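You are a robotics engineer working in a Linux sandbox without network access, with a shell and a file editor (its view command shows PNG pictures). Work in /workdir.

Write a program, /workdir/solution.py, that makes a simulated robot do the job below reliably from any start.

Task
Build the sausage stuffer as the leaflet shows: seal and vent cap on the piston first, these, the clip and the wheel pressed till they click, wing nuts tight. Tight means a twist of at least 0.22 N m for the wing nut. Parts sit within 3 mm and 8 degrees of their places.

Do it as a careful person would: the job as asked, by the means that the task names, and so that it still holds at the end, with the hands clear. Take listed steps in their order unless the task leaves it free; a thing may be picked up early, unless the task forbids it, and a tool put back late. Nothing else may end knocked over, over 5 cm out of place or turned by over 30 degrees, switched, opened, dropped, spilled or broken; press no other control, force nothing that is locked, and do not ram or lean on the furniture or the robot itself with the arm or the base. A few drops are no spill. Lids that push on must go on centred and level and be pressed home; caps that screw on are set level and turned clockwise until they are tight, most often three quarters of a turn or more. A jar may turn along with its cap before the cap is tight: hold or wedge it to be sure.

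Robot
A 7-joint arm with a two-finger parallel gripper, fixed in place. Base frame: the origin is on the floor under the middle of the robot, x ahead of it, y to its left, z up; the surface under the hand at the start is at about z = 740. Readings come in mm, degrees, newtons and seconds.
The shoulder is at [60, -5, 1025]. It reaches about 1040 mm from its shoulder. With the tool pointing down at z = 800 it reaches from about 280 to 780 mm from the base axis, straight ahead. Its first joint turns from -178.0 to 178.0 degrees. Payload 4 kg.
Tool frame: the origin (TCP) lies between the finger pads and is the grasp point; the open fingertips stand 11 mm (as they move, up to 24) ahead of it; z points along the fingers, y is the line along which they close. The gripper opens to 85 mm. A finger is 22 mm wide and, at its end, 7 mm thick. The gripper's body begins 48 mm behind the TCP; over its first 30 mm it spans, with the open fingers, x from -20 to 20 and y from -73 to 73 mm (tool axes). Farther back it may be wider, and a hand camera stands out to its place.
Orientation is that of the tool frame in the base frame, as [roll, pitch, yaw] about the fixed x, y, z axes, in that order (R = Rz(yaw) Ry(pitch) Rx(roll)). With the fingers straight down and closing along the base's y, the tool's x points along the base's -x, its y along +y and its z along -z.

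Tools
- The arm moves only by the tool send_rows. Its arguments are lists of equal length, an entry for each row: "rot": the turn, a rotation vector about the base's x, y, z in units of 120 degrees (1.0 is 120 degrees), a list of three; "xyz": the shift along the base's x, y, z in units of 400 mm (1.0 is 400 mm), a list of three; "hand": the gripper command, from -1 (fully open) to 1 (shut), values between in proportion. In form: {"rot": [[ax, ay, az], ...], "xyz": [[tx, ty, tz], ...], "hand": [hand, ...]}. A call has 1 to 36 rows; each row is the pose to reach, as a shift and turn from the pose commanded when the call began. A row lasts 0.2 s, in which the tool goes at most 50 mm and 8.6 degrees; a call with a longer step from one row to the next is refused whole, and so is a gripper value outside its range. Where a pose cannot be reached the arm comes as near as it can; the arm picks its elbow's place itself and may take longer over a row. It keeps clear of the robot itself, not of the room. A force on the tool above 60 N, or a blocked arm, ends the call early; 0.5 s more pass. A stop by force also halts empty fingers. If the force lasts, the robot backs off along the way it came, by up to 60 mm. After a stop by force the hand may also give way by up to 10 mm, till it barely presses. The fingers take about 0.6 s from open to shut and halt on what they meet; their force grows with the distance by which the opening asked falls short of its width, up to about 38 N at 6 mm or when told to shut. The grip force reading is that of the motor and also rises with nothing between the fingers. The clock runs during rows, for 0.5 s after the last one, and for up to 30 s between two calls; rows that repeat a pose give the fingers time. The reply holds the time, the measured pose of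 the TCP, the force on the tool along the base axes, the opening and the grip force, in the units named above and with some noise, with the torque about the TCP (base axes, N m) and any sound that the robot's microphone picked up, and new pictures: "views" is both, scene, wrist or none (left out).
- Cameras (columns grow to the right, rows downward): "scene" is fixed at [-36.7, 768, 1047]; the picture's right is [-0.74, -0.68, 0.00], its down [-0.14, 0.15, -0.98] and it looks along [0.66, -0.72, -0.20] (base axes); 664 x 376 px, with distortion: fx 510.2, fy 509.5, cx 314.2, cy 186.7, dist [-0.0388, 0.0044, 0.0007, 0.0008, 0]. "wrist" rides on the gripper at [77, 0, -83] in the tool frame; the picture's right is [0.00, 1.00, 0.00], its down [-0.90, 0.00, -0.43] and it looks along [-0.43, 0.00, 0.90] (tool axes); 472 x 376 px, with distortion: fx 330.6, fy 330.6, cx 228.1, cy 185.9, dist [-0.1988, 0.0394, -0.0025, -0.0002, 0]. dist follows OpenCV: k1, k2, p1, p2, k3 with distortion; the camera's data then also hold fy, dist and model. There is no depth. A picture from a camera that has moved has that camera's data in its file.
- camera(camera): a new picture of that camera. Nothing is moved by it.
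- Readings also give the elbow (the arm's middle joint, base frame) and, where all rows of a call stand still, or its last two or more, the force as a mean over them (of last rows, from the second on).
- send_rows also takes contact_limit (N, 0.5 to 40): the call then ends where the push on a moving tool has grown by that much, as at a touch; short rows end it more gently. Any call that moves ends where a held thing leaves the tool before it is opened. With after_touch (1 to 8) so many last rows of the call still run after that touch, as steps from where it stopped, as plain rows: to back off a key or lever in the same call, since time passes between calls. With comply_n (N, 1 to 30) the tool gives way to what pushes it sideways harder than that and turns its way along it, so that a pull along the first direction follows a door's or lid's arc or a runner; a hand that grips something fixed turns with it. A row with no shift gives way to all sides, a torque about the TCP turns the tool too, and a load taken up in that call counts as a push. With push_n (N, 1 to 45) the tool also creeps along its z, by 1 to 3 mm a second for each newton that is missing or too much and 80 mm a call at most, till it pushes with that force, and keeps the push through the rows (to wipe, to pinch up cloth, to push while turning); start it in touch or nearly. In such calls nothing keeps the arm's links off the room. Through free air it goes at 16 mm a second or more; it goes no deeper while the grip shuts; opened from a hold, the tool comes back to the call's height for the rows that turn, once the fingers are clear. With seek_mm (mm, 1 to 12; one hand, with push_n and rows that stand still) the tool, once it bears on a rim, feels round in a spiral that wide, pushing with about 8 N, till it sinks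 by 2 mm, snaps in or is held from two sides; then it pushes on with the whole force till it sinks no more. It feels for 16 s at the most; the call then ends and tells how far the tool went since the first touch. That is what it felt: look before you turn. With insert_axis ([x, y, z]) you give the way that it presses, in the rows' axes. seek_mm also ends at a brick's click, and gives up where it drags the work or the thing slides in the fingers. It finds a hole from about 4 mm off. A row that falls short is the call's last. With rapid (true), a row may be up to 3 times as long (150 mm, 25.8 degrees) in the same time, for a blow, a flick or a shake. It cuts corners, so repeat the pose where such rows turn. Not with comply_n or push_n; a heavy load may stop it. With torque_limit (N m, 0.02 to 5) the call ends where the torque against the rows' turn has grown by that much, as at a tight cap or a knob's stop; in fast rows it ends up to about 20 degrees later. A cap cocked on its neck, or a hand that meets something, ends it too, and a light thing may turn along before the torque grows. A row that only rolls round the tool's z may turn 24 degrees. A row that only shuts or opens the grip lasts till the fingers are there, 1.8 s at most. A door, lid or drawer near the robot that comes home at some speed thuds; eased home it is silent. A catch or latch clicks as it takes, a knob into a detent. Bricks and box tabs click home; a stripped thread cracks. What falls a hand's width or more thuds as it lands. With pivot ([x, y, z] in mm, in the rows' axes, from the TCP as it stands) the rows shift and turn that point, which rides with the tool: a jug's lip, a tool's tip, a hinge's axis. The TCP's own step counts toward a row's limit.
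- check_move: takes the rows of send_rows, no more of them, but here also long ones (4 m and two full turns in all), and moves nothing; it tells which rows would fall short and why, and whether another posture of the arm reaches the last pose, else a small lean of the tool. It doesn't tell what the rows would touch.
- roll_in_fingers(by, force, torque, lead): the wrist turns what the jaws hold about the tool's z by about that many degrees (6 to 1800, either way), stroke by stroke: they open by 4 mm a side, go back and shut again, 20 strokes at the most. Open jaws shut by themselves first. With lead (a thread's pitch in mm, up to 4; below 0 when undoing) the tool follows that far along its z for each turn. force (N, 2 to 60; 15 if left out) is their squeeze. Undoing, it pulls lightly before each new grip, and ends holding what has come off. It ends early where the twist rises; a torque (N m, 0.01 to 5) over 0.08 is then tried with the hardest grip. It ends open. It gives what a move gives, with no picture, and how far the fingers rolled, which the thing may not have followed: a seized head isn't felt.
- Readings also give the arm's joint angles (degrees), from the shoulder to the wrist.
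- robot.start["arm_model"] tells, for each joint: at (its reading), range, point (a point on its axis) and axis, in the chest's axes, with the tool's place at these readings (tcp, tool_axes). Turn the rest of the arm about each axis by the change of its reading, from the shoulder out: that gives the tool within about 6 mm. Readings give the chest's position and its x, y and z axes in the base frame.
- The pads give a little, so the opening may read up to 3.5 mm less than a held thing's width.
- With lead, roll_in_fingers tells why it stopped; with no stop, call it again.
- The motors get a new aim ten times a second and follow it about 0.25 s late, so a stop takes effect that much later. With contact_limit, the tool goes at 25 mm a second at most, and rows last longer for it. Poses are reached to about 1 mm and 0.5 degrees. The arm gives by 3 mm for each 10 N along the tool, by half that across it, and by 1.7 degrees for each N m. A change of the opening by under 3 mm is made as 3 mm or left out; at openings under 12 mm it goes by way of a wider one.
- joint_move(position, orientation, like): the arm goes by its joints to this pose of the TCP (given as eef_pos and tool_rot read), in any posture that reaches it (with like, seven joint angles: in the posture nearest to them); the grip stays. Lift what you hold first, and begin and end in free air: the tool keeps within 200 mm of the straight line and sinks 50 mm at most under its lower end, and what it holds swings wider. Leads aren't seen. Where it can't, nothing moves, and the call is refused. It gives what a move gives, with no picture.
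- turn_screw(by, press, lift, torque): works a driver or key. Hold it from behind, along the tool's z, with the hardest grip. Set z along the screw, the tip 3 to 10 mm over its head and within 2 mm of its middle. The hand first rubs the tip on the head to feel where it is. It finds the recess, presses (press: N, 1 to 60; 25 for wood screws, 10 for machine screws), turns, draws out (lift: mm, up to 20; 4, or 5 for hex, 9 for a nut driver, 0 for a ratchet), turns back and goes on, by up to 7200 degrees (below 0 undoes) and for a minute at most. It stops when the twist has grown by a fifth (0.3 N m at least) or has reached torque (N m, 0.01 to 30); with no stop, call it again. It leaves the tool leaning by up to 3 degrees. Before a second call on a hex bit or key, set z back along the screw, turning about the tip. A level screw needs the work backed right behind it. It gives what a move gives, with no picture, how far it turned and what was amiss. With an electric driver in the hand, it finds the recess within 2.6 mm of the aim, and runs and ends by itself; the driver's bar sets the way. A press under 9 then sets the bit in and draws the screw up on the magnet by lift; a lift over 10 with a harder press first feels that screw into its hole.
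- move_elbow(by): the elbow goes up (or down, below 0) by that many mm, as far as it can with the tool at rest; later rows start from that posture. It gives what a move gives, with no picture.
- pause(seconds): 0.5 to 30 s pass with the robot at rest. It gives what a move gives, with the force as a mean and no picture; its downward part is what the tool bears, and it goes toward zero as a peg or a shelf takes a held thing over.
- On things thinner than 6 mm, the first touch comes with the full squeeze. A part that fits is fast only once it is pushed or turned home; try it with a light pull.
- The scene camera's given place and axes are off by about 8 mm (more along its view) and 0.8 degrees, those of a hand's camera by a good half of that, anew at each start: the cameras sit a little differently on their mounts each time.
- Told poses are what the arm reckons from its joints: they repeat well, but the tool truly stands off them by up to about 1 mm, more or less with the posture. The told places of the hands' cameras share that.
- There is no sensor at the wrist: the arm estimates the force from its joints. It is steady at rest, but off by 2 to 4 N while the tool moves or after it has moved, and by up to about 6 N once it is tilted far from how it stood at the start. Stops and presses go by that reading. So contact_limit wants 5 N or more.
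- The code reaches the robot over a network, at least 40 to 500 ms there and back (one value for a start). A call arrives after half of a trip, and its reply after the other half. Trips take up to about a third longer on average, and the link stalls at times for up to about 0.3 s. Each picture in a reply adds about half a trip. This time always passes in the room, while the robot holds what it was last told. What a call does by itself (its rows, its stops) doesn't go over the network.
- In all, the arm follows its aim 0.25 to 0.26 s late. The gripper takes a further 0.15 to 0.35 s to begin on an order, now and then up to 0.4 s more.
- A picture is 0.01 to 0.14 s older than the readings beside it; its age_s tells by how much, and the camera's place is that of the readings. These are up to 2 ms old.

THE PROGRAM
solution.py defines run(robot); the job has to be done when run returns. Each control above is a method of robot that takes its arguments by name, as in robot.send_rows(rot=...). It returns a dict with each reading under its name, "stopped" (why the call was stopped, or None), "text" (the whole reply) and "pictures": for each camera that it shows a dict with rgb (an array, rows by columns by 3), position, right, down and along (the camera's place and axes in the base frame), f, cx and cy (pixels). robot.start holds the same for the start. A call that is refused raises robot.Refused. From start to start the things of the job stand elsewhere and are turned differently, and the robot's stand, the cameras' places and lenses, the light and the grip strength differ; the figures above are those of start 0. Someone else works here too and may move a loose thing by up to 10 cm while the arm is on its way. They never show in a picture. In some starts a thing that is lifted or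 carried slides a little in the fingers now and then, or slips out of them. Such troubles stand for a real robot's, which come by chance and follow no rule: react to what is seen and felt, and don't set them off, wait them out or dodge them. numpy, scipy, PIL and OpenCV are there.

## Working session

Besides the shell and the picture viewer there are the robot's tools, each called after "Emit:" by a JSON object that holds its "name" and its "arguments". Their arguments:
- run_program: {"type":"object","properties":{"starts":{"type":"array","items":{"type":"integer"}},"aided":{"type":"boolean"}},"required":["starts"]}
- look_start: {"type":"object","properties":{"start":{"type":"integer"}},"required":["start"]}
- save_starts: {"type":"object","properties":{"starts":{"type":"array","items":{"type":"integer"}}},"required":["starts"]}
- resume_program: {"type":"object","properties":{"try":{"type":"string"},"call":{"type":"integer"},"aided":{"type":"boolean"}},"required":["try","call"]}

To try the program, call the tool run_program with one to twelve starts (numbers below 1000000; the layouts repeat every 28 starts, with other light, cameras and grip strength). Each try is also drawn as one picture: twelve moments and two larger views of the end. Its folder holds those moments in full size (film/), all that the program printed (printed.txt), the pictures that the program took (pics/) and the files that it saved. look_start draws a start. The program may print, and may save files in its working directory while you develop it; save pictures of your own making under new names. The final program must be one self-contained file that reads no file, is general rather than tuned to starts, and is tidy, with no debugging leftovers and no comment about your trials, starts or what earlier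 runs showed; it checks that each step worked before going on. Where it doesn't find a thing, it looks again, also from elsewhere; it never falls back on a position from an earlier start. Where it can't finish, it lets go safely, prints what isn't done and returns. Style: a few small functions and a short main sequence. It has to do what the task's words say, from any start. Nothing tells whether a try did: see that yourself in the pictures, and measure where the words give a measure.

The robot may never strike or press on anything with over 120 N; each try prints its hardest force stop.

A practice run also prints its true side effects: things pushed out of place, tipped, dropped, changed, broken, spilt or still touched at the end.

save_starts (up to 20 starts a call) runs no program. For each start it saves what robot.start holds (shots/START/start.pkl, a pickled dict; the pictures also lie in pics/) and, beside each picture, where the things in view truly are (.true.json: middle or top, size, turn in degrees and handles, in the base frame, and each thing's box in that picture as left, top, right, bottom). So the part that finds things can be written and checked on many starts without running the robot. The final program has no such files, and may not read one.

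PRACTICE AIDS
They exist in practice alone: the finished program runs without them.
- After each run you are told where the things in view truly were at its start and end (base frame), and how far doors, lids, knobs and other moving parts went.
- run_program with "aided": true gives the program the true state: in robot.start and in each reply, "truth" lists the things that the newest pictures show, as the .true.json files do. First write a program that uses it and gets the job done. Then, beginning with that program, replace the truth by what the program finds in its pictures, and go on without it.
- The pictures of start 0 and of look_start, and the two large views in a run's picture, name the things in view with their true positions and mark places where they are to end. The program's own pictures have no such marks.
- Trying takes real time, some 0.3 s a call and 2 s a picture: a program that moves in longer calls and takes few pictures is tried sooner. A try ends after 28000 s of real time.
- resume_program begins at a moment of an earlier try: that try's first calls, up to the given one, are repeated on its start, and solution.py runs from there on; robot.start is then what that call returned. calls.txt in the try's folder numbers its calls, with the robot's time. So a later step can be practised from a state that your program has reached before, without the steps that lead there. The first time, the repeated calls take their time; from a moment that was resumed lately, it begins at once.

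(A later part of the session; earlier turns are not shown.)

Emit:
{"name": "run_program", "arguments": {"starts": [146,147,148,149,150,151,152,153,154,155,156,157], "aided": true}}

```text
start 146: the program ran to its end; ended at 1668 s after 810 calls; force stops 0; side effects: none; picture: runs/075_start146/film.png
truly, at the start (base frame, mm): stuffer stand middle [598.0, 317.0, 824.0], turned -117.0 degrees; stuffer barrel middle [643.0, 524.0, 797.0], turned -48.0 degrees; stuffing nozzle middle [445.0, 472.0, 751.0], turned -71.0 degrees; stuffer piston middle [654.0, 154.0, 822.0], turned -134.0 degrees; stuffer crosshead middle [537.0, 122.0, 751.0], turned -77.0 degrees; nozzle clip middle [420.0, 588.0, 748.0], turned -108.0 degrees; piston seal middle [561.0, 614.0, 745.0], turned -19.0 degrees; vent cap middle [419.0, 216.0, 746.0], turned -156.0 degrees; wing nut middle [484.0, 547.0, 750.0], turned 9.0 degrees; wing nut middle [583.0, 14.0, 750.0], turned -166.0 degrees; hand wheel middle [403.0, 291.0, 752.0], turned -169.0 degrees
truly, at the end (base frame, mm): stuffer stand middle [581.0, 308.0, 824.0], turned -115.0 degrees; stuffer barrel middle [583.0, 307.0, 811.0], turned -115.0 degrees; stuffing nozzle middle [510.0, 341.0, 771.0], turned -115.0 degrees; stuffer piston middle [587.0, 304.0, 841.0], turned -115.0 degrees; stuffer crosshead middle [588.0, 304.0, 893.0], turned 65.0 degrees; nozzle clip middle [539.0, 328.0, 788.0], turned -114.0 degrees; piston seal middle [587.0, 304.0, 773.0], turned -26.0 degrees; vent cap middle [579.0, 287.0, 787.0], turned -135.0 degrees; wing nut middle [563.0, 248.0, 906.0], turned -74.0 degrees; wing nut middle [615.0, 361.0, 906.0], turned -78.0 degrees; hand wheel middle [587.0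, 304.0, 924.0], turned 161.0 degrees; leaflet middle [854.0, 339.0, 873.0], turned -89.0 degrees
The sausage stuffer is built.

start 147: the program ran to its end; ended at 1707 s after 933 calls; force stops 0; side effects: none; picture: runs/075_start147/film.png
truly, at the start (base frame, mm): stuffer stand middle [686.0, 176.0, 824.0], turned -108.0 degrees; stuffer barrel middle [731.0, 443.0, 797.0], turned 159.0 degrees; stuffing nozzle middle [497.0, 232.0, 751.0], turned -69.0 degrees; stuffer piston middle [502.0, 87.0, 822.0], turned 70.0 degrees; stuffer crosshead middle [501.0, -39.0, 751.0], turned -132.0 degrees; nozzle clip middle [526.0, 328.0, 748.0], turned 46.0 degrees; piston seal middle [609.0, 378.0, 745.0], turned -111.0 degrees; vent cap middle [427.0, 149.0, 746.0], turned 17.0 degrees; wing nut middle [512.0, 464.0, 750.0], turned 91.0 degrees; wing nut middle [601.0, -72.0, 750.0], turned -73.0 degrees; hand wheel middle [643.0, -126.0, 752.0], turned -54.0 degrees
truly, at the end (base frame, mm): stuffer stand middle [656.0, 169.0, 824.0], turned -105.0 degrees; stuffer barrel middle [659.0, 167.0, 811.0], turned -107.0 degrees; stuffing nozzle middle [581.0, 190.0, 771.0], turned -105.0 degrees; stuffer piston middle [663.0, 166.0, 841.0], turned -106.0 degrees; stuffer crosshead middle [664.0, 166.0, 893.0], turned -105.0 degrees; nozzle clip middle [611.0, 181.0, 788.0], turned 74.0 degrees; piston seal middle [663.0, 166.0, 773.0], turned 9.0 degrees; vent cap middle [658.0, 147.0, 787.0], turned -75.0 degrees; wing nut middle [681.0, 226.0, 906.0], turned 100.0 degrees; wing nut middle [649.0, 106.0, 906.0], turned -81.0 degrees; hand wheel middle [663.0, 166.0, 924.0], turned 28.0 degrees; leaflet middle [924.0, 197.0, 873.0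], turned -89.0 degrees
Trying to fit the seal: it slipped out of the fingers.
Trying to fit the wing nut: it slipped out of the fingers.
The sausage stuffer is built.

start 148: the program ran to its end; ended at 1524 s after 817 calls; force stops 0; side effects: none; picture: runs/075_start148/film.png
truly, at the start (base frame, mm): stuffer stand middle [577.0, 356.0, 824.0], turned -100.0 degrees; stuffer barrel middle [566.0, 596.0, 797.0], turned 3.0 degrees; stuffing nozzle middle [426.0, 408.0, 751.0], turned -65.0 degrees; stuffer piston middle [415.0, 105.0, 822.0], turned 55.0 degrees; stuffer crosshead middle [660.0, 160.0, 751.0], turned 144.0 degrees; nozzle clip middle [394.0, 502.0, 748.0], turned -42.0 degrees; piston seal middle [408.0, 260.0, 745.0], turned -86.0 degrees; vent cap middle [336.0, 62.0, 746.0], turned -162.0 degrees; wing nut middle [369.0, 357.0, 750.0], turned -83.0 degrees; wing nut middle [483.0, 187.0, 750.0], turned 43.0 degrees; hand wheel middle [564.0, 123.0, 752.0], turned -141.0 degrees
truly, at the end (base frame, mm): stuffer stand middle [561.0, 348.0, 824.0], turned -99.0 degrees; stuffer barrel middle [565.0, 347.0, 811.0], turned -100.0 degrees; stuffing nozzle middle [484.0, 360.0, 771.0], turned -99.0 degrees; stuffer piston middle [570.0, 347.0, 841.0], turned -99.0 degrees; stuffer crosshead middle [569.0, 346.0, 893.0], turned -99.0 degrees; nozzle clip middle [515.0, 355.0, 788.0], turned -99.0 degrees; piston seal middle [570.0, 347.0, 773.0], turned 88.0 degrees; vent cap middle [567.0, 328.0, 787.0], turned -77.0 degrees; wing nut middle [560.0, 285.0, 906.0], turned -67.0 degrees; wing nut middle [580.0, 407.0, 906.0], turned 103.0 degrees; hand wheel middle [570.0, 346.0, 924.0], turned -89.0 degrees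; leaflet middle [818.0, 374.0, 873.0], turned -89.0 degrees
The sausage stuffer is built.

start 149: the program ran to its end; ended at 1730 s after 924 calls; force stops 0; side effects: none; picture: runs/075_start149/film.png
truly, at the start (base frame, mm): stuffer stand middle [641.0, 300.0, 824.0], turned -89.0 degrees; stuffer barrel middle [736.0, 548.0, 797.0], turned -129.0 degrees; stuffing nozzle middle [542.0, 444.0, 751.0], turned -89.0 degrees; stuffer piston middle [566.0, 84.0, 822.0], turned -48.0 degrees; stuffer crosshead middle [481.0, 142.0, 751.0], turned -114.0 degrees; nozzle clip middle [451.0, 481.0, 748.0], turned 115.0 degrees; piston seal middle [491.0, 564.0, 745.0], turned 92.0 degrees; vent cap middle [770.0, 71.0, 746.0], turned 143.0 degrees; wing nut middle [455.0, 259.0, 750.0], turned 47.0 degrees; wing nut middle [398.0, 178.0, 750.0], turned -14.0 degrees; hand wheel middle [638.0, 31.0, 752.0], turned 48.0 degrees; leaflet middle [889.0, 304.0, 873.0], turned -89.0 degrees
truly, at the end (base frame, mm): stuffer stand middle [613.0, 288.0, 824.0], turned -88.0 degrees; stuffer barrel middle [616.0, 288.0, 811.0], turned -89.0 degrees; stuffing nozzle middle [535.0, 285.0, 771.0], turned -88.0 degrees; stuffer piston middle [621.0, 288.0, 841.0], turned -89.0 degrees; stuffer crosshead middle [622.0, 287.0, 893.0], turned -88.0 degrees; nozzle clip middle [567.0, 286.0, 788.0], turned 92.0 degrees; piston seal middle [621.0, 288.0, 773.0], turned -31.0 degrees; vent cap middle [621.0, 268.0, 787.0], turned -118.0 degrees; wing nut middle [624.0, 226.0, 906.0], turned -82.0 degrees; wing nut middle [620.0, 350.0, 906.0], turned 93.0 degrees; hand wheel middle [621.0, 288.0, 924.0], turned 151.0 degrees; leaflet middle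 [889.0, 304.0, 873.0], turned -89.0 degrees
Trying to fit the seal: it is not on its seat.
The sausage stuffer is built.

start 150: the program ran to its end; ended at 1643 s after 810 calls; force stops 0; side effects: none; picture: runs/075_start150/film.png
truly, at the start (base frame, mm): stuffer stand middle [657.0, 251.0, 824.0], turned -84.0 degrees; stuffer barrel middle [710.0, 470.0, 797.0], turned -72.0 degrees; stuffing nozzle middle [484.0, 321.0, 751.0], turned -79.0 degrees; stuffer piston middle [714.0, 71.0, 822.0], turned -134.0 degrees; stuffer crosshead middle [548.0, 16.0, 751.0], turned -141.0 degrees; nozzle clip middle [432.0, 258.0, 748.0], turned -86.0 degrees; piston seal middle [575.0, 512.0, 745.0], turned -41.0 degrees; vent cap middle [443.0, 390.0, 746.0], turned 145.0 degrees; wing nut middle [507.0, 206.0, 750.0], turned 122.0 degrees; wing nut middle [567.0, 405.0, 750.0], turned 36.0 degrees; hand wheel middle [777.0, -6.0, 752.0], turned 95.0 degrees
truly, at the end (base frame, mm): stuffer stand middle [635.0, 244.0, 824.0], turned -84.0 degrees; stuffer barrel middle [638.0, 244.0, 811.0], turned -84.0 degrees; stuffing nozzle middle [557.0, 235.0, 771.0], turned -84.0 degrees; stuffer piston middle [644.0, 245.0, 841.0], turned -83.0 degrees; stuffer crosshead middle [644.0, 245.0, 893.0], turned -84.0 degrees; nozzle clip middle [589.0, 238.0, 788.0], turned -83.0 degrees; piston seal middle [644.0, 245.0, 773.0], turned -27.0 degrees; vent cap middle [646.0, 226.0, 788.0], turned -109.0 degrees; wing nut middle [637.0, 306.0, 906.0], turned 12.0 degrees; wing nut middle [650.0, 183.0, 906.0], turned 12.0 degrees; hand wheel middle [644.0, 245.0, 924.0], turned 126.0 degrees; leaflet middle [924.0, 268.0, 873.0], turned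 -89.0 degrees
Trying to fit the vent cap: there is no room to press it.
The sausage stuffer is built.

start 151: the program ran to its end; ended at 1767 s after 884 calls; force stops 0; side effects: none; picture: runs/075_start151/film.png
truly, at the start (base frame, mm): stuffer stand middle [601.0, 199.0, 824.0], turned -107.0 degrees; stuffer barrel middle [636.0, 439.0, 797.0], turned 137.0 degrees; stuffing nozzle middle [436.0, 134.0, 751.0], turned -91.0 degrees; stuffer piston middle [654.0, 31.0, 822.0], turned -140.0 degrees; stuffer crosshead middle [488.0, -21.0, 751.0], turned -122.0 degrees; nozzle clip middle [525.0, 381.0, 748.0], turned 175.0 degrees; piston seal middle [458.0, 315.0, 745.0], turned -53.0 degrees; vent cap middle [381.0, -147.0, 746.0], turned 116.0 degrees; wing nut middle [383.0, 397.0, 750.0], turned 135.0 degrees; wing nut middle [378.0, 21.0, 750.0], turned 113.0 degrees; hand wheel middle [753.0, -82.0, 752.0], turned 52.0 degrees; yellow sprouting tier middle [466.0, -240.0, 761.0], turned 61.0 degrees; wooden lid knob middle [418.0, -394.0, 754.0], turned -89.0 degrees; siphon cap middle [488.0, -378.0, 751.0], turned -89.0 degrees; orange sprouting tier middle [641.0, -264.0, 761.0], turned 11.0 degrees; siphon cap middle [489.0, -438.0, 751.0], turned -89.0 degrees
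truly, at the end (base frame, mm): stuffer stand middle [601.0, 200.0, 824.0], turned -107.0 degrees; stuffer barrel middle [604.0, 199.0, 811.0], turned -108.0 degrees; stuffing nozzle middle [526.0, 223.0, 771.0], turned -107.0 degrees; stuffer piston middle [609.0, 197.0, 841.0], turned -103.0 degrees; stuffer crosshead middle [609.0, 197.0, 893.0], turned -107.0 degrees; nozzle clip middle [556.0, 213.0, 788.0], turned 73.0 degrees; piston seal middle [609.0, 197.0, 773.0], turned -62.0 degrees; wing nut middle [628.0, 256.0, 906.0], turned 101.0 degrees; wing nut middle [591.0, 138.0, 906.0], turned -170.0 degrees; hand wheel middle [609.0, 197.0, 924.0], turned 48.0 degrees; leaflet middle [854.0, 197.0, 873.0], turned -89.0 degrees
The sausage stuffer is built.

start 152: the program ran to its end; ended at 1662 s after 733 calls; force stops 0; side effects: none; picture: runs/075_start152/film.png
truly, at the start (base frame, mm): stuffer stand middle [633.0, 305.0, 824.0], turned -68.0 degrees; stuffer barrel middle [684.0, 497.0, 797.0], turned -61.0 degrees; stuffing nozzle middle [508.0, 422.0, 751.0], turned -55.0 degrees; stuffer piston middle [706.0, 114.0, 822.0], turned -130.0 degrees; stuffer crosshead middle [509.0, 96.0, 751.0], turned 15.0 degrees; nozzle clip middle [432.0, 466.0, 748.0], turned -43.0 degrees; piston seal middle [548.0, 571.0, 745.0], turned -1.0 degrees; vent cap middle [422.0, 18.0, 746.0], turned -128.0 degrees; wing nut middle [486.0, 483.0, 750.0], turned -141.0 degrees; wing nut middle [419.0, 201.0, 750.0], turned 85.0 degrees; hand wheel middle [613.0, 2.0, 752.0], turned 7.0 degrees; yellow sprouting tier middle [502.0, -134.0, 761.0], turned 61.0 degrees; orange sprouting tier middle [677.0, -158.0, 761.0], turned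 11.0 degrees; siphon cap middle [524.0, -272.0, 751.0], turned -89.0 degrees
truly, at the end (base frame, mm): stuffer stand middle [610.0, 293.0, 824.0], turned -68.0 degrees; stuffer barrel middle [612.0, 294.0, 811.0], turned -68.0 degrees; stuffing nozzle middle [537.0, 263.0, 771.0], turned -68.0 degrees; stuffer piston middle [617.0, 297.0, 841.0], turned -67.0 degrees; stuffer crosshead middle [617.0, 297.0, 893.0], turned 112.0 degrees; nozzle clip middle [567.0, 275.0, 788.0], turned -68.0 degrees; piston seal middle [617.0, 297.0, 773.0], turned 32.0 degrees; vent cap middle [624.0, 279.0, 787.0], turned -96.0 degrees; wing nut middle [594.0, 354.0, 906.0], turned -84.0 degrees; wing nut middle [642.0, 239.0, 906.0], turned 101.0 degrees; hand wheel middle [617.0, 297.0, 924.0], turned 172.0 degrees; leaflet middle [889.0, 304.0, 873.0], turned -89.0 degrees
The sausage stuffer is built.

start 153: the program ran to its end; ended at 5572 s after 2488 calls; force stops 0; side effects: none; picture: runs/075_start153/film.png
truly, at the start (base frame, mm): stuffer stand middle [677.0, 335.0, 824.0], turned -89.0 degrees; stuffer barrel middle [475.0, 519.0, 797.0], turned 113.0 degrees; stuffing nozzle middle [574.0, 465.0, 751.0], turned -85.0 degrees; stuffer piston middle [623.0, 49.0, 822.0], turned 27.0 degrees; stuffer crosshead middle [563.0, 187.0, 751.0], turned 176.0 degrees; nozzle clip middle [492.0, 409.0, 748.0], turned -102.0 degrees; piston seal middle [632.0, 588.0, 745.0], turned -40.0 degrees; vent cap middle [454.0, 285.0, 746.0], turned -75.0 degrees; wing nut middle [497.0, 319.0, 750.0], turned 117.0 degrees; wing nut middle [505.0, 84.0, 750.0], turned -17.0 degrees; hand wheel middle [719.0, 119.0, 752.0], turned -30.0 degrees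; yellow sprouting tier middle [537.0, -98.0, 761.0], turned 61.0 degrees; orange sprouting tier middle [712.0, -123.0, 761.0], turned 11.0 degrees
truly, at the end (base frame, mm): stuffer stand middle [605.0, 299.0, 824.0], turned -87.0 degrees; stuffer barrel middle [612.0, 300.0, 815.0], turned -124.0 degrees; stuffing nozzle middle [527.0, 295.0, 771.0], turned -87.0 degrees; stuffer piston middle [660.0, 84.0, 822.0], turned 164.0 degrees; stuffer crosshead middle [790.0, 13.0, 751.0], turned 180.0 degrees; nozzle clip middle [559.0, 297.0, 788.0], turned -87.0 degrees; piston seal middle [660.0, 84.0, 754.0], turned 0.0 degrees; vent cap middle [642.0, 90.0, 768.0], turned 145.0 degrees; wing nut middle [566.0, 125.0, 750.0], turned -16.0 degrees; wing nut middle [505.0, 84.0, 750.0], turned -17.0 degrees; hand wheel middle [719.0, 119.0, 752.0], turned -30.0 degrees; orange sprouting tier middle [712.0, -123.0, 761.0], turned 11.0 degrees; yellow sprouting tier middle [537.0, -98.0, 761.0], turned 61.0 degrees; leaflet middle [924.0, 339.0, 873.0], turned -89.0 degrees; wooden lid knob middle [489.0, -253.0, 754.0], turned -89.0 degrees; sprouter catch bowl middle [685.0, -295.0, 765.0], turned -89.0 degrees
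Trying to fit the seal: it has not clicked.
Trying to fit the seal: it has not clicked.
Trying to fit the seal: it has not clicked.
Trying to fit the seal: it hung askew on the piston.
Trying to fit the piston: it does not go in.
Trying to fit the piston: it does not go in.
Trying to fit the piston: it does not go in.
Trying to fit the piston: it slipped out of the fingers.
Trying to fit the piston: it does not go in.
Trying to fit the piston: it does not go in.
Trying to fit the piston: it slipped out of the fingers.
Trying to fit the piston: it slipped out of the fingers.
Trying to fit the piston: it does not go in.
Trying to fit the piston: it does not go in.
Trying to fit the piston: it does not go in.
Trying to fit the piston: it does not go in.
Not done: fit the piston, fit the crosshead, fit the wing nut, fit the wing nut, fit the wheel.

start 154: the program ran to its end; ended at 1705 s after 827 calls; force stops 0; side effects: none; picture: runs/075_start154/film.png
truly, at the start (base frame, mm): stuffer stand middle [610.0, 423.0, 824.0], turned -71.0 degrees; stuffer barrel middle [593.0, 664.0, 797.0], turned 161.0 degrees; stuffing nozzle middle [423.0, 405.0, 751.0], turned -109.0 degrees; stuffer piston middle [619.0, 216.0, 822.0], turned -145.0 degrees; stuffer crosshead middle [478.0, 193.0, 751.0], turned -5.0 degrees; nozzle clip middle [388.0, 587.0, 748.0], turned -42.0 degrees; piston seal middle [428.0, 686.0, 745.0], turned -139.0 degrees; vent cap middle [548.0, 291.0, 746.0], turned 12.0 degrees; wing nut middle [484.0, 563.0, 750.0], turned 158.0 degrees; wing nut middle [727.0, 182.0, 750.0], turned -83.0 degrees; hand wheel middle [679.0, 137.0, 752.0], turned -127.0 degrees
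truly, at the end (base frame, mm): stuffer stand middle [554.0, 383.0, 824.0], turned -69.0 degrees; stuffer barrel middle [557.0, 384.0, 811.0], turned -70.0 degrees; stuffing nozzle middle [481.0, 355.0, 771.0], turned -70.0 degrees; stuffer piston middle [562.0, 385.0, 841.0], turned -68.0 degrees; stuffer crosshead middle [562.0, 385.0, 893.0], turned 111.0 degrees; nozzle clip middle [511.0, 366.0, 788.0], turned -69.0 degrees; piston seal middle [562.0, 385.0, 773.0], turned -123.0 degrees; wing nut middle [541.0, 444.0, 906.0], turned -160.0 degrees; wing nut middle [584.0, 328.0, 906.0], turned 13.0 degrees; hand wheel middle [562.0, 385.0, 924.0], turned -118.0 degrees; leaflet middle [853.0, 410.0, 873.0], turned -89.0 degrees
The sausage stuffer is built.

start 155: the program ran to its end; ended at 1819 s after 945 calls; force stops 0; side effects: none; picture: runs/075_start155/film.png
truly, at the start (base frame, mm): stuffer stand middle [570.0, 371.0, 824.0], turned -89.0 degrees; stuffer barrel middle [588.0, 599.0, 797.0], turned 68.0 degrees; stuffing nozzle middle [415.0, 453.0, 751.0], turned -85.0 degrees; stuffer piston middle [596.0, 190.0, 822.0], turned -141.0 degrees; stuffer crosshead middle [436.0, 157.0, 751.0], turned 171.0 degrees; nozzle clip middle [350.0, 602.0, 748.0], turned -72.0 degrees; piston seal middle [450.0, 629.0, 745.0], turned -60.0 degrees; vent cap middle [521.0, 108.0, 746.0], turned 135.0 degrees; wing nut middle [377.0, 535.0, 750.0], turned -171.0 degrees; wing nut middle [457.0, 259.0, 750.0], turned 141.0 degrees; hand wheel middle [633.0, 88.0, 752.0], turned -150.0 degrees
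truly, at the end (base frame, mm): stuffer stand middle [560.0, 363.0, 824.0], turned -88.0 degrees; stuffer barrel middle [563.0, 364.0, 811.0], turned -87.0 degrees; stuffing nozzle middle [482.0, 361.0, 771.0], turned -88.0 degrees; stuffer piston middle [568.0, 364.0, 841.0], turned -87.0 degrees; stuffer crosshead middle [569.0, 364.0, 893.0], turned -87.0 degrees; nozzle clip middle [513.0, 362.0, 788.0], turned -87.0 degrees; piston seal middle [568.0, 364.0, 773.0], turned -78.0 degrees; vent cap middle [569.0, 345.0, 787.0], turned 82.0 degrees; wing nut middle [566.0, 426.0, 906.0], turned -168.0 degrees; wing nut middle [572.0, 302.0, 906.0], turned -88.0 degrees; hand wheel middle [568.0, 364.0, 924.0], turned -64.0 degrees; leaflet middle [818.0, 374.0, 873.0], turned -89.0 degrees
Trying to fit the vent cap: the fingers missed the vent cap.
The sausage stuffer is built.

start 156: the program ran to its end; ended at 2142 s after 1163 calls; force stops 0; side effects: none; picture: runs/075_start156/film.png
truly, at the start (base frame, mm): stuffer stand middle [641.0, 300.0, 824.0], turned -89.0 degrees; stuffer barrel middle [724.0, 536.0, 797.0], turned -34.0 degrees; stuffing nozzle middle [495.0, 380.0, 751.0], turned -60.0 degrees; stuffer piston middle [717.0, 105.0, 822.0], turned -127.0 degrees; stuffer crosshead middle [496.0, 137.0, 751.0], turned 16.0 degrees; nozzle clip middle [448.0, 244.0, 748.0], turned -6.0 degrees; piston seal middle [498.0, 557.0, 745.0], turned -169.0 degrees; vent cap middle [619.0, 27.0, 746.0], turned 16.0 degrees; wing nut middle [402.0, 437.0, 750.0], turned 38.0 degrees; wing nut middle [411.0, 308.0, 750.0], turned -176.0 degrees; hand wheel middle [446.0, -8.0, 752.0], turned 90.0 degrees; yellow sprouting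 tier middle [502.0, -134.0, 761.0], turned 61.0 degrees; orange sprouting tier middle [677.0, -158.0, 761.0], turned 11.0 degrees; siphon cap middle [524.0, -272.0, 751.0], turned -89.0 degrees; wooden lid knob middle [454.0, -288.0, 754.0], turned -89.0 degrees; siphon cap middle [524.0, -332.0, 751.0], turned -89.0 degrees
truly, at the end (base frame, mm): stuffer stand middle [614.0, 288.0, 824.0], turned -88.0 degrees; stuffer barrel middle [618.0, 288.0, 811.0], turned -88.0 degrees; stuffing nozzle middle [536.0, 284.0, 771.0], turned -88.0 degrees; stuffer piston middle [622.0, 288.0, 841.0], turned -86.0 degrees; stuffer crosshead middle [623.0, 289.0, 893.0], turned -88.0 degrees; nozzle clip middle [568.0, 286.0, 788.0], turned -88.0 degrees; piston seal middle [622.0, 288.0, 773.0], turned -171.0 degrees; vent cap middle [624.0, 269.0, 787.0], turned -70.0 degrees; wing nut middle [621.0, 350.0, 906.0], turned 4.0 degrees; wing nut middle [625.0, 226.0, 906.0], turned -80.0 degrees; hand wheel middle [622.0, 288.0, 924.0], turned 101.0 degrees; leaflet middle [889.0, 304.0, 873.0], turned -89.0 degrees
Trying to fit the seal: it has not clicked.
Trying to fit the seal: it has not clicked.
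Trying to fit the seal: it hung askew on the piston.
Trying to fit the barrel: the barrel has shifted in the fingers.
Trying to fit the wing nut: it slipped out of the fingers.
The sausage stuffer is built.

start 157: the program ran to its end; ended at 1381 s after 736 calls; force stops 0; side effects: none; picture: runs/075_start157/film.png
truly, at the start (base frame, mm): stuffer stand middle [606.0, 194.0, 824.0], turned -89.0 degrees; stuffer barrel middle [634.0, 398.0, 797.0], turned -69.0 degrees; stuffing nozzle middle [411.0, 226.0, 751.0], turned -93.0 degrees; stuffer piston middle [650.0, -11.0, 822.0], turned -152.0 degrees; stuffer crosshead middle [437.0, 17.0, 751.0], turned -46.0 degrees; nozzle clip middle [395.0, 462.0, 748.0], turned -100.0 degrees; piston seal middle [483.0, 422.0, 745.0], turned -95.0 degrees; vent cap middle [358.0, 126.0, 746.0], turned -11.0 degrees; wing nut middle [475.0, 95.0, 750.0], turned -108.0 degrees; wing nut middle [391.0, 328.0, 750.0], turned 162.0 degrees; hand wheel middle [700.0, -118.0, 752.0], turned 58.0 degrees
truly, at the end (base frame, mm): stuffer stand middle [606.0, 194.0, 824.0], turned -89.0 degrees; stuffer barrel middle [609.0, 194.0, 811.0], turned -90.0 degrees; stuffing nozzle middle [528.0, 193.0, 771.0], turned -89.0 degrees; stuffer piston middle [614.0, 194.0, 841.0], turned -88.0 degrees; stuffer crosshead middle [614.0, 194.0, 893.0], turned 91.0 degrees; nozzle clip middle [559.0, 193.0, 788.0], turned -89.0 degrees; piston seal middle [614.0, 194.0, 773.0], turned -126.0 degrees; vent cap middle [614.0, 175.0, 787.0], turned -89.0 degrees; wing nut middle [614.0, 256.0, 906.0], turned -81.0 degrees; wing nut middle [616.0, 132.0, 906.0], turned 100.0 degrees; hand wheel middle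 [614.0, 194.0, 924.0], turned 42.0 degrees; leaflet middle [853.0, 197.0, 873.0], turned -89.0 degrees
The sausage stuffer is built.
```

```bash
cd /workdir; awk '/===== fit the barrel/,/===== fit the nozzle/' runs/075_start153/log.txt | cut -c1-200 | head -90
```

```text
 675   1365 ===== fit the barrel cpu 120
 675   1365 mount barrel 0
 675   1365  fit barrel
 675   1365   fetch barrel
 675   1365    right barrel
 675   1365     find barrel
 678   1371      locate barrel 0.76+0.54 0.76+0.46 0.76+0.42 0.76+0.42 0.76+0.42 0.76+0.38 0.76+0.38 0.76+0.45 0.76+0.45 0.76+0.45 0.76+0.48 0.48+0.35 0.34 0.45+0.55 [470.2 516.6 740.0 | 0.0 0.0 113.0
 689   1395      align barrel d (0.0 0.0 0.0 0.0 0.0 0.0) m 0.54 [470.2 516.7 740.0 | 0.0 0.0 113.0] est-true (0.2 -0.2 0.5) yaw 113/113 tilt 0
 689   1395      align barrel d (0.3 0.5 0.0 0.0 0.0 0.0) m 0.63 [470.5 517.1 740.0 | 0.0 0.0 113.0] est-true (0.6 0.2 0.5) yaw 113/113 tilt 0
 689   1395      align barrel d (0.3 -0.0 0.0 0.0 0.0 0.0) m 0.51 [470.5 516.6 740.0 | 0.0 0.0 113.0] est-true (0.5 -0.2 0.5) yaw 113/113 tilt 0
 689   1395      align barrel d (0.0 0.0 0.0 0.0 0.0 0.1) m 0.56 [470.2 516.6 740.0 | 0.0 0.0 113.1] est-true (0.2 -0.2 0.5) yaw 113/113 tilt 0
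 689   1395    shelve barrel 
 689   1395     pick barrel grip(78)
 689   1395      take barrel grip(78)
 695   1409       align barrel d (0.8 0.8 0.0 0.0 0.0 0.1) m 0.64 [471.0 517.4 740.0 | 0.0 0.0 113.2] est-true (1.0 0.6 0.5) yaw 113/113 tilt 0
 699   1417      TOOK gap 78.1 of 78 [471.3 517.3 842.7 | 179.7 -14.9 -6.9] (0.2 0.0 -0.3 0.0 0.1 0.0)
 699   1417     set_down [486.0 524.0 740.0 | 0.0 0.0 -150.0]
 703   1426      CARRY barrel checks 1 from [471.3 517.3 842.7 | 179.7 -14.9 -6.9] to [486.0 524.3 856.7 | 180.0 -14.9 90.0] q (59 54 2 61 14 60 -71) (31 57 -35 62 23 57 30) elbow 1259.9 h (20 37 38 3
 703   1426      lower 17
 704   1429       . [486.2 524.0 842.7 | -180.0 -14.9 90.2] F (-1.0 -0.5 -0.8) Tz 0.24 gap 78.1  stopped in row 10: the force on the tool changed b 
 705   1430      release
 707   1434    right barrel
 707   1434     find barrel
 712   1441      locate barrel 0.77+0.50 0.77+0.50 0.77+0.38 0.77+0.35 0.77+0.34 0.77+0.34 0.77+0.42 0.77+0.40 0.77+0.44 0.77+0.51 0.77+0.48 0.77+0.52 0.45+0.45 0.37 0.45+0.55 [485.1 523.4 740.0 | 0.0
 723   1465      align barrel d (-0.1 0.0 0.0 0.0 0.0 0.0) m 0.52 [485.0 523.5 740.0 | 0.0 0.0 143.8] est-true (5.2 -1.1 0.5) yaw 144/-150 tilt 0
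 723   1465      align barrel d (0.9 0.6 0.0 0.0 0.0 0.0) m 0.67 [486.0 524.0 740.0 | 0.0 0.0 143.8] est-true (6.2 -0.6 0.5) yaw 144/-150 tilt 0
 723   1465      align barrel d (0.6 0.4 0.0 0.0 0.0 0.0) m 0.54 [485.7 523.9 740.0 | 0.0 0.0 143.8] est-true (5.9 -0.7 0.5) yaw 144/-150 tilt 0
 723   1465      align barrel d (0.0 0.0 0.0 0.0 0.0 -0.9) m 0.58 [485.1 523.5 740.0 | 0.0 0.0 -118.1] est-true (-2.7 -3.0 0.5) yaw -118/-150 tilt 0
 723   1465    pick barrel grip(78)
 723   1465     take barrel grip(78)
 729   1478      align barrel d (1.0 0.8 0.0 0.0 0.0 -0.0) m 0.53 [486.0 524.3 740.0 | 0.0 0.0 -118.1] est-true (-1.8 -2.2 0.5) yaw -118/-150 tilt 0
 733   1486     TOOK gap 78.1 of 78 [486.3 524.0 843.6 | 180.0 -15.0 46.9] (0.1 0.0 0.6 0.0 0.0 0.0)
 733   1486   insert barrel [0.0 0.0 14.0 | 0.0 0.0 0.0]
 737   1498    CARRY barrel checks 1 from [486.3 524.0 843.6 | 180.0 -15.0 46.9] to [615.0 300.3 907.6 | 180.0 -15.0 78.3] q (51 50 0 70 1 46 -5) (15 45 -14 68 -2 58 54) elbow 1322.9 h (31 81 131 181 
 739   1499    align barrel d (-0.3 -1.4 -2.3 -0.1 -0.1 -0.5) m 0.66 [614.8 298.9 802.2 | 0.2 -0.3 -86.8] est-true (-0.9 -3.1 -2.3) yaw -87/-118 tilt 0
 739   1499    SIGHT barrel px 2.0 old est-true (-0.5 -1.8 -0.0) yaw -86/-118 tilt 0 fit est-true (-0.5 -1.8 -0.0) yaw -86/-118 tilt 0
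 739   1499    align stand d (-0.8 -1.3 0.0 0.0 0.0 -0.3) m 0.56 [614.2 299.0 740.0 | 0.0 0.0 -87.0] est-true (-0.1 -0.5 1.6) yaw -87/-87 tilt 0
 745   1508    lower 55
 746   1514     . [615.3 298.7 863.5 | -179.8 -15.4 77.5] F (1.1 0.9 -0.8) Tz -0.08 gap 78.1  stopped in row 27: the force on the tool changed b 
 746   1514    bear 8 (-0.2 -0.9 -1.3)
 747   1516     . [615.5 298.7 863.3 | -179.7 -15.4 77.5] F (1.0 -0.2 4.0) Tz -0.04 gap 78.1   
 748   1518     . [615.6 298.8 863.2 | -179.6 -15.4 77.5] F (0.9 -0.4 5.6) Tz -0.03 gap 78.1   
 748   1518    feel
 749   1534     . [615.0 303.9 862.9 | 179.2 -14.7 77.8] F (1.6 -1.3 5.9) Tz 0.15 gap 78.1   : [-0.7, 5.2, -0.2] chest posi
 754   1541    align barrel d (-0.4 -2.2 -1.9 -0.5 0.1 -0.9) m 0.65 [613.8 297.8 802.3 | -0.0 -0.3 -88.0] est-true (-0.7 -3.1 -2.2) yaw -88/-120 tilt 0
 754   1541    SIGHT barrel px 2.7 old est-true (-0.3 -1.5 -0.3) yaw -87/-120 tilt 0 fit est-true (-0.7 -3.1 -2.2) yaw -88/-120 tilt 0
 754   1541    align stand d (0.2 -0.1 0.0 0.0 0.0 -0.0) m 0.57 [614.3 298.9 740.0 | 0.0 0.0 -87.0] est-true (0.0 -0.6 1.6) yaw -87/-87 tilt 0
 763   1554    lower 55
 764   1560     . [615.1 299.6 862.7 | 179.9 -15.9 78.9] F (1.3 1.0 1.2) Tz 0.18 gap 78.1  stopped in row 27: the force on the tool changed b 
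 764   1560    bear 8 (0.5 0.5 -1.3)
 765   1561     . [615.0 299.4 862.6 | 179.8 -16.0 78.8] F (2.0 0.5 4.0) Tz 0.19 gap 78.1   
 766   1563     . [615.5 299.4 862.4 | -179.9 -16.0 78.8] F (-0.1 0.0 5.6) Tz 0.23 gap 78.1   
 766   1563   IN barrel (0.9 -0.7 2.9 0.5 -0.0 -0.0)
 766   1563   bear 8 (0.5 0.5 -1.3)
 766   1563   bear 1 (0.5 0.5 -1.3)
 767   1564    . [615.0 299.3 862.6 | 179.9 -16.1 78.8] F (1.0 1.5 1.8) Tz 0.19 gap 78.1   
 768   1566    . [615.0 299.8 862.7 | 179.8 -15.8 78.9] F (0.7 0.2 0.4) Tz 0.23 gap 78.1   
 768   1566   release
 770   1569  confirm barrel [0.0 0.0 14.0 | 0.0 0.0 0.0]
 771   1569   align barrel d (0.5 0.8 5.4 -0.1 0.9 -5.9) m 0.58 [614.8 299.7 759.4 | -0.9 -0.1 -92.9] est-true (-2.7 0.1 1.9) yaw -93/-119 tilt 4
 771   1569   -> 1
 771   1569 ===== fit the nozzle cpu 130
```

```bash
cd /workdir; ls runs/075_start153 | grep -E "v07[0-7]"; python3 - <<'EOF'
import cv2,numpy as np
d='/workdir/runs/075_start153/'
a=cv2.imread(d+'v0723_barrel.jpg'); print(a.shape)
b=np.hstack([cv2.imread(d+'v0739_barrel.jpg'),cv2.imread(d+'v0771_barrel.jpg'),cv2.imread(d+'v0729_barrel.jpg')])
im=np.vstack([a,b]); s=1800/im.shape[1]
cv2.imwrite('/tmp/a.jpg',cv2.resize(im,None,fx=s,fy=s,interpolation=cv2.INTER_AREA))
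EOF
```

```text
v0712_barrel.jpg
v0723_barrel.jpg
v0729_barrel.jpg
v0739_barrel.jpg
v0739_stand.jpg
v0754_barrel.jpg
v0754_stand.jpg
v0771_barrel.jpg
v0775_nozzle.jpg
(752, 2832, 3)
```

View /tmp/a.jpg

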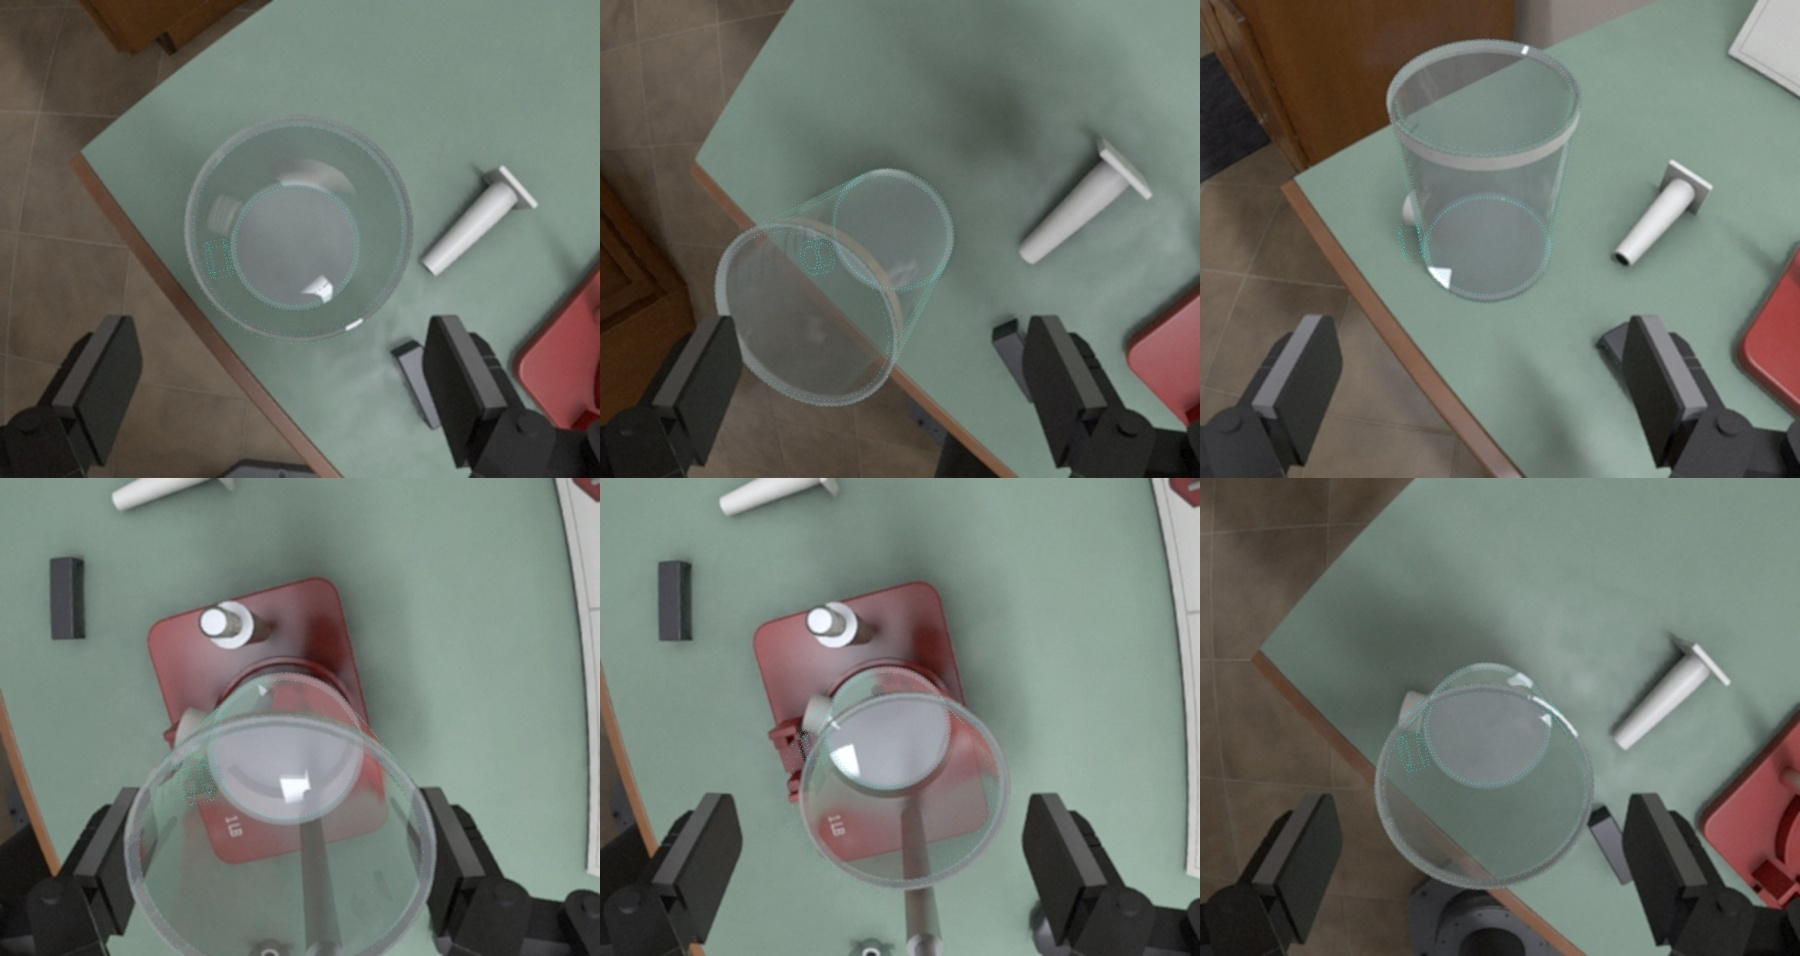

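```bash
cd /workdir; for p in barrel piston nozzle clip crosshead "wing nut" wheel seal "vent cap"; do echo "$p:" $(grep -h "IN $p" runs/05[6-9]*/log.txt runs/061*/log.txt runs/075*/log.txt | sed 's/.*(//' | awk '{print $3}' | sort -n | awk '{a[NR]=$1} END{print NR, a[1],a[2],a[int(NR/10)+1],a[int(NR/2)],a[NR-int(NR/10)],a[NR-2],a[NR-1],a[NR]}'); done; echo confirm barrel; grep -h -A1 "confirm barrel" runs/05[6-9]*/log.txt runs/061*/log.txt runs/075*/log.txt | grep align | sed 's/.*d (//; s/\[.*\]//' | sort -k3 -n | awk 'NR<4 || NR>28' | cut -c1-100; cat dev/b5.py | head -40; cat dev/dbg.py
```

```text
barrel: 36 -2.1 -0.5 -0.2 0.0 1.5 2.9 3.0 3.8
piston: 35 -0.5 -0.4 -0.4 -0.1 0.2 2.6 3.9 9.3
nozzle: 36 -1.6 -1.0 -0.5 -0.3 0.4 0.4 0.5 0.7
clip: 36 -5.3 -3.3 0.3 1.1 1.5 1.6 2.8 3.0
crosshead: 35 -0.7 -0.6 -0.5 -0.1 0.2 0.2 0.2 0.4
wing nut: 70 6.7 7.2 7.3 7.7 9.0 9.6 10.0 10.2
wheel: 34 0.9 0.9 1.0 1.3 1.7 1.7 1.8 2.0
seal: 36 1.4 5.9 6.1 7.1 8.6 8.7 9.3 9.6
vent cap: 36 0.5 0.6 0.9 1.4 2.6 2.8 2.9 3.5
confirm barrel
-0.2 -0.7 -3.0 -0.1 -0.2 1.1) m 0.82  est-true (0.2 -0.1 -2.5) yaw -113/-114 tilt 0
0.2 -0.3 -2.9 -0.1 -0.3 1.1) m 0.75  est-true (-0.7 0.1 -2.4) yaw -67/-68 tilt 0
0.2 -0.3 -2.9 -0.2 0.2 0.2) m 0.82  est-true (0.0 -0.8 -2.4) yaw -89/-90 tilt 0
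0.9 0.1 0.1 -0.0 -0.0 0.8) m 0.76  est-true (0.3 0.0 0.6) yaw -88/-88 tilt 0
-0.2 -0.0 0.3 0.0 0.1 -0.9) m 0.78  est-true (0.1 1.6 0.8) yaw -70/-70 tilt 0
-0.8 -0.9 0.3 -0.5 0.0 -1.4) m 0.78  est-true (-1.1 -0.8 0.8) yaw -109/-108 tilt 0
0.1 -0.8 0.6 0.2 -0.0 -2.4) m 0.78  est-true (0.7 0.8 1.1) yaw -92/-91 tilt 0
0.5 0.9 0.8 0.2 -0.0 0.9) m 0.83  est-true (-0.6 0.3 1.3) yaw -88/-88 tilt 0
-0.4 0.5 1.1 0.2 -0.1 0.7) m 0.87  est-true (-0.7 0.4 1.6) yaw -88/-89 tilt 0
-0.6 -0.2 1.2 0.1 0.2 0.0) m 0.69  est-true (-0.2 0.5 1.8) yaw -64/-65 tilt 0
0.5 0.8 5.4 -0.1 0.9 -5.9) m 0.58  est-true (-2.7 0.1 1.9) yaw -93/-119 tilt 4
# b5.py [patch] [odd|all] [names]: the four-view search
from bench4 import *
import warnings; warnings.filterwarnings('ignore')
from multiprocessing import Pool
exec(open(sys.argv[1]).read()) if len(sys.argv)>1 and sys.argv[1]!='-' else 0
C=[(f.split('/')[-2],*c) for f in sorted(glob.glob('/workdir/runs/05*/cases.pkl')) for c in pickle.load(open(f,'rb')) if c[2]]
C+=[c[:4] for j,c in enumerate(pickle.load(open('/workdir/tmp/sets4.pkl','rb'))) if c[3]['centre'][2]>700 and (odd(KIT[c[2]],c[3])>5 or j%4==0)]
def isodd(c):
    p,t=KIT[c[2]],c[3]
    return odd(p,t)>5 and not(p is NOZZLE and t['centre'][2]==751 or p is CAP and t['centre'][2]==748 or p is SEAL and t['centre'][2]==745)
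if len(sys.argv)>2 and sys.argv[2]!='all': C=[c for c in C if isodd(c)==(sys.argv[2]=='odd')]
if len(sys.argv)>3: C=[c for c in C if KIT[c[2]].name in sys.argv[3].split(',')]
def setup(c):
    run,i,k,t=c; M=metas(run); sc=scene(run,M[i]); part=KIT[k]; sc.upset.add(part); sc.poses.pop(part,None); return sc,part,[shot_of(run,m) for m in M[i:i+4]]
def verdict(part,pose,t):
    e,d=judge(part,pose,t)
    if part is NOZZLE and t['tilt']==90 and d>70: d=abs(d-82)
    if part is BARREL: e=max(0,e-9)
    return e,d
def one(c):
    sc,part,S=setup(c); t=c[3]; t0=time.process_time(); mid=np.array(t['centre'])+(30,-20,0); np.random.seed(0)
    a=sc.locate(part,S[:1],mid,130); ra=verdict(part,sc.poses[part],t) if a else None
    b=sc.locate(part,S[:1],mid,130,S[1:]); rb=verdict(part,sc.poses[part],t) if b else None
    return ra,rb,time.process_time()-t0,sc.poses.get(part)
if __name__=='__main__':
    cv2.setNumThreads(1); R=Pool(2).map(one,C,1); n=[0,0,0,0]; ims=[]
    for c,(ra,rb,dt,pose) in zip(C,R):
        ok=rb is not None and rb[0]<4 and rb[1]<10; n[0]+=ok; n[1]+=rb is None; n[2]+=rb is not None and not ok; n[3]+=ra is None or ra[0]>40
        flat=pose is not None and abs(put(pose,KIT[c[2]].mesh.corners)[:,2].min()-TABLE-put(min(rests(KIT[c[2]]).values(),key=lambda r:norm(r[2,:3]-pose[2,:3])),KIT[c[2]].mesh.corners)[:,2].min())<.01
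        if ok and not flat and not isodd(c): print("notflat",c[:2],KIT[c[2]].name,vec(rb,1))
        if not ok or ra is None or ra[0]>40:
            print(c[0][1:].replace('_start','/'),c[1],KIT[c[2]].name,c[3]['centre'][2],c[3]['tilt'],ra and vec(ra,0),rb and vec(rb,0))
            if not ok:
                sc,part,S=setup(c)
                for s in S[0],S[1]: ims.append(crop(s,np.array(c[3]['centre']),95,1,overlay(s,[(sc.mesh(part),pose)] if pose is not None else [],scale=1)))
    print('right/none/wrong/first-missed',n,'cpu %.1f max %.1f'%(np.mean([r[2] for r in R]),max(r[2] for r in R)))
    if ims: tile(ims[:48],8)


# ======== development helpers
import pickle, time, json, sys
TRUE_NAME={'stand':'stuffer stand','piston':'stuffer piston','seal':'piston seal','vent cap':'vent cap','barrel':'stuffer barrel','nozzle':'stuffing nozzle','clip':'nozzle clip','crosshead':'stuffer crosshead','wing nut':'wing nut','wheel':'hand wheel'}
def true_poses(T):
    out={}
    for p in KIT:
        c=[t for t in T if t['name']==TRUE_NAME[p.name]]
        if p in NUTS: c=sorted(c,key=lambda t:t['centre'][1])[NUTS.index(p):]
        if not c: continue
        t=c[0]; off={'stand':9,'barrel':5.5,'nozzle':33.7}.get(p.name,0)
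        out[p]=frame((*t['centre'][:2],TABLE),(0,0,t['yaw']))@frame((0,off,0))@p.rest
    return out
def true_clutter(T):
    H=np.full(CELLS,TABLE,np.float32)
    for t in T:
        if t['name']=='stuffer stand':
            x,y=(np.array(t['centre'][:2])-CORNER).astype(int); H[x+150:x+300,y-215:y+215]=1005
        elif t['name'] not in TRUE_NAME.values() and t['name']!='leaflet':
            x,y=(np.array(t['centre'][:2])-CORNER).astype(int); r=int(max(t['size'][:2])/2); H[x-r:x+r,max(0,y-r):max(0,y+r)]=t['foot_top_z'][1]
    return H
def fmt(T): return '[%.1f %.1f %.1f | %.1f %.1f %.1f]'%(*T[:3,3],*Rotation.from_matrix(T[:3,:3]).as_euler('xyz',degrees=True))
def vec(v,n=1): return '('+' '.join('%.*f'%(n,x) for x in v)+')'
def overlay(shot,things,others=(),scale=2):
    im=(255*(shot.picture['rgb'][:,:,::-1]/255.)**.75).astype(np.uint8); im=cv2.resize(im,None,fx=scale,fy=scale,interpolation=cv2.INTER_CUBIC)
    things=list(things)
    for k,(m,T) in enumerate(things):
        for u in shot.edges(m,T,list(others))[1]: cv2.circle(im,tuple(np.round((u+.5)*scale-.5).astype(int)),0,(255,255,0),2 if scale>2 else 1)
    return im
def tile(ims,cols,f='/workdir/tmp/a.png'):
    H=max(i.shape[0] for i in ims);W=max(i.shape[1] for i in ims)
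    ims=[np.pad(i,((0,H-i.shape[0]+2),(0,W-i.shape[1]+2),(0,0))) for i in ims]
    while len(ims)%cols: ims.append(np.zeros_like(ims[0]))
    cv2.imwrite(f,np.vstack([np.hstack(ims[i:i+cols]) for i in range(0,len(ims),cols)]))
```

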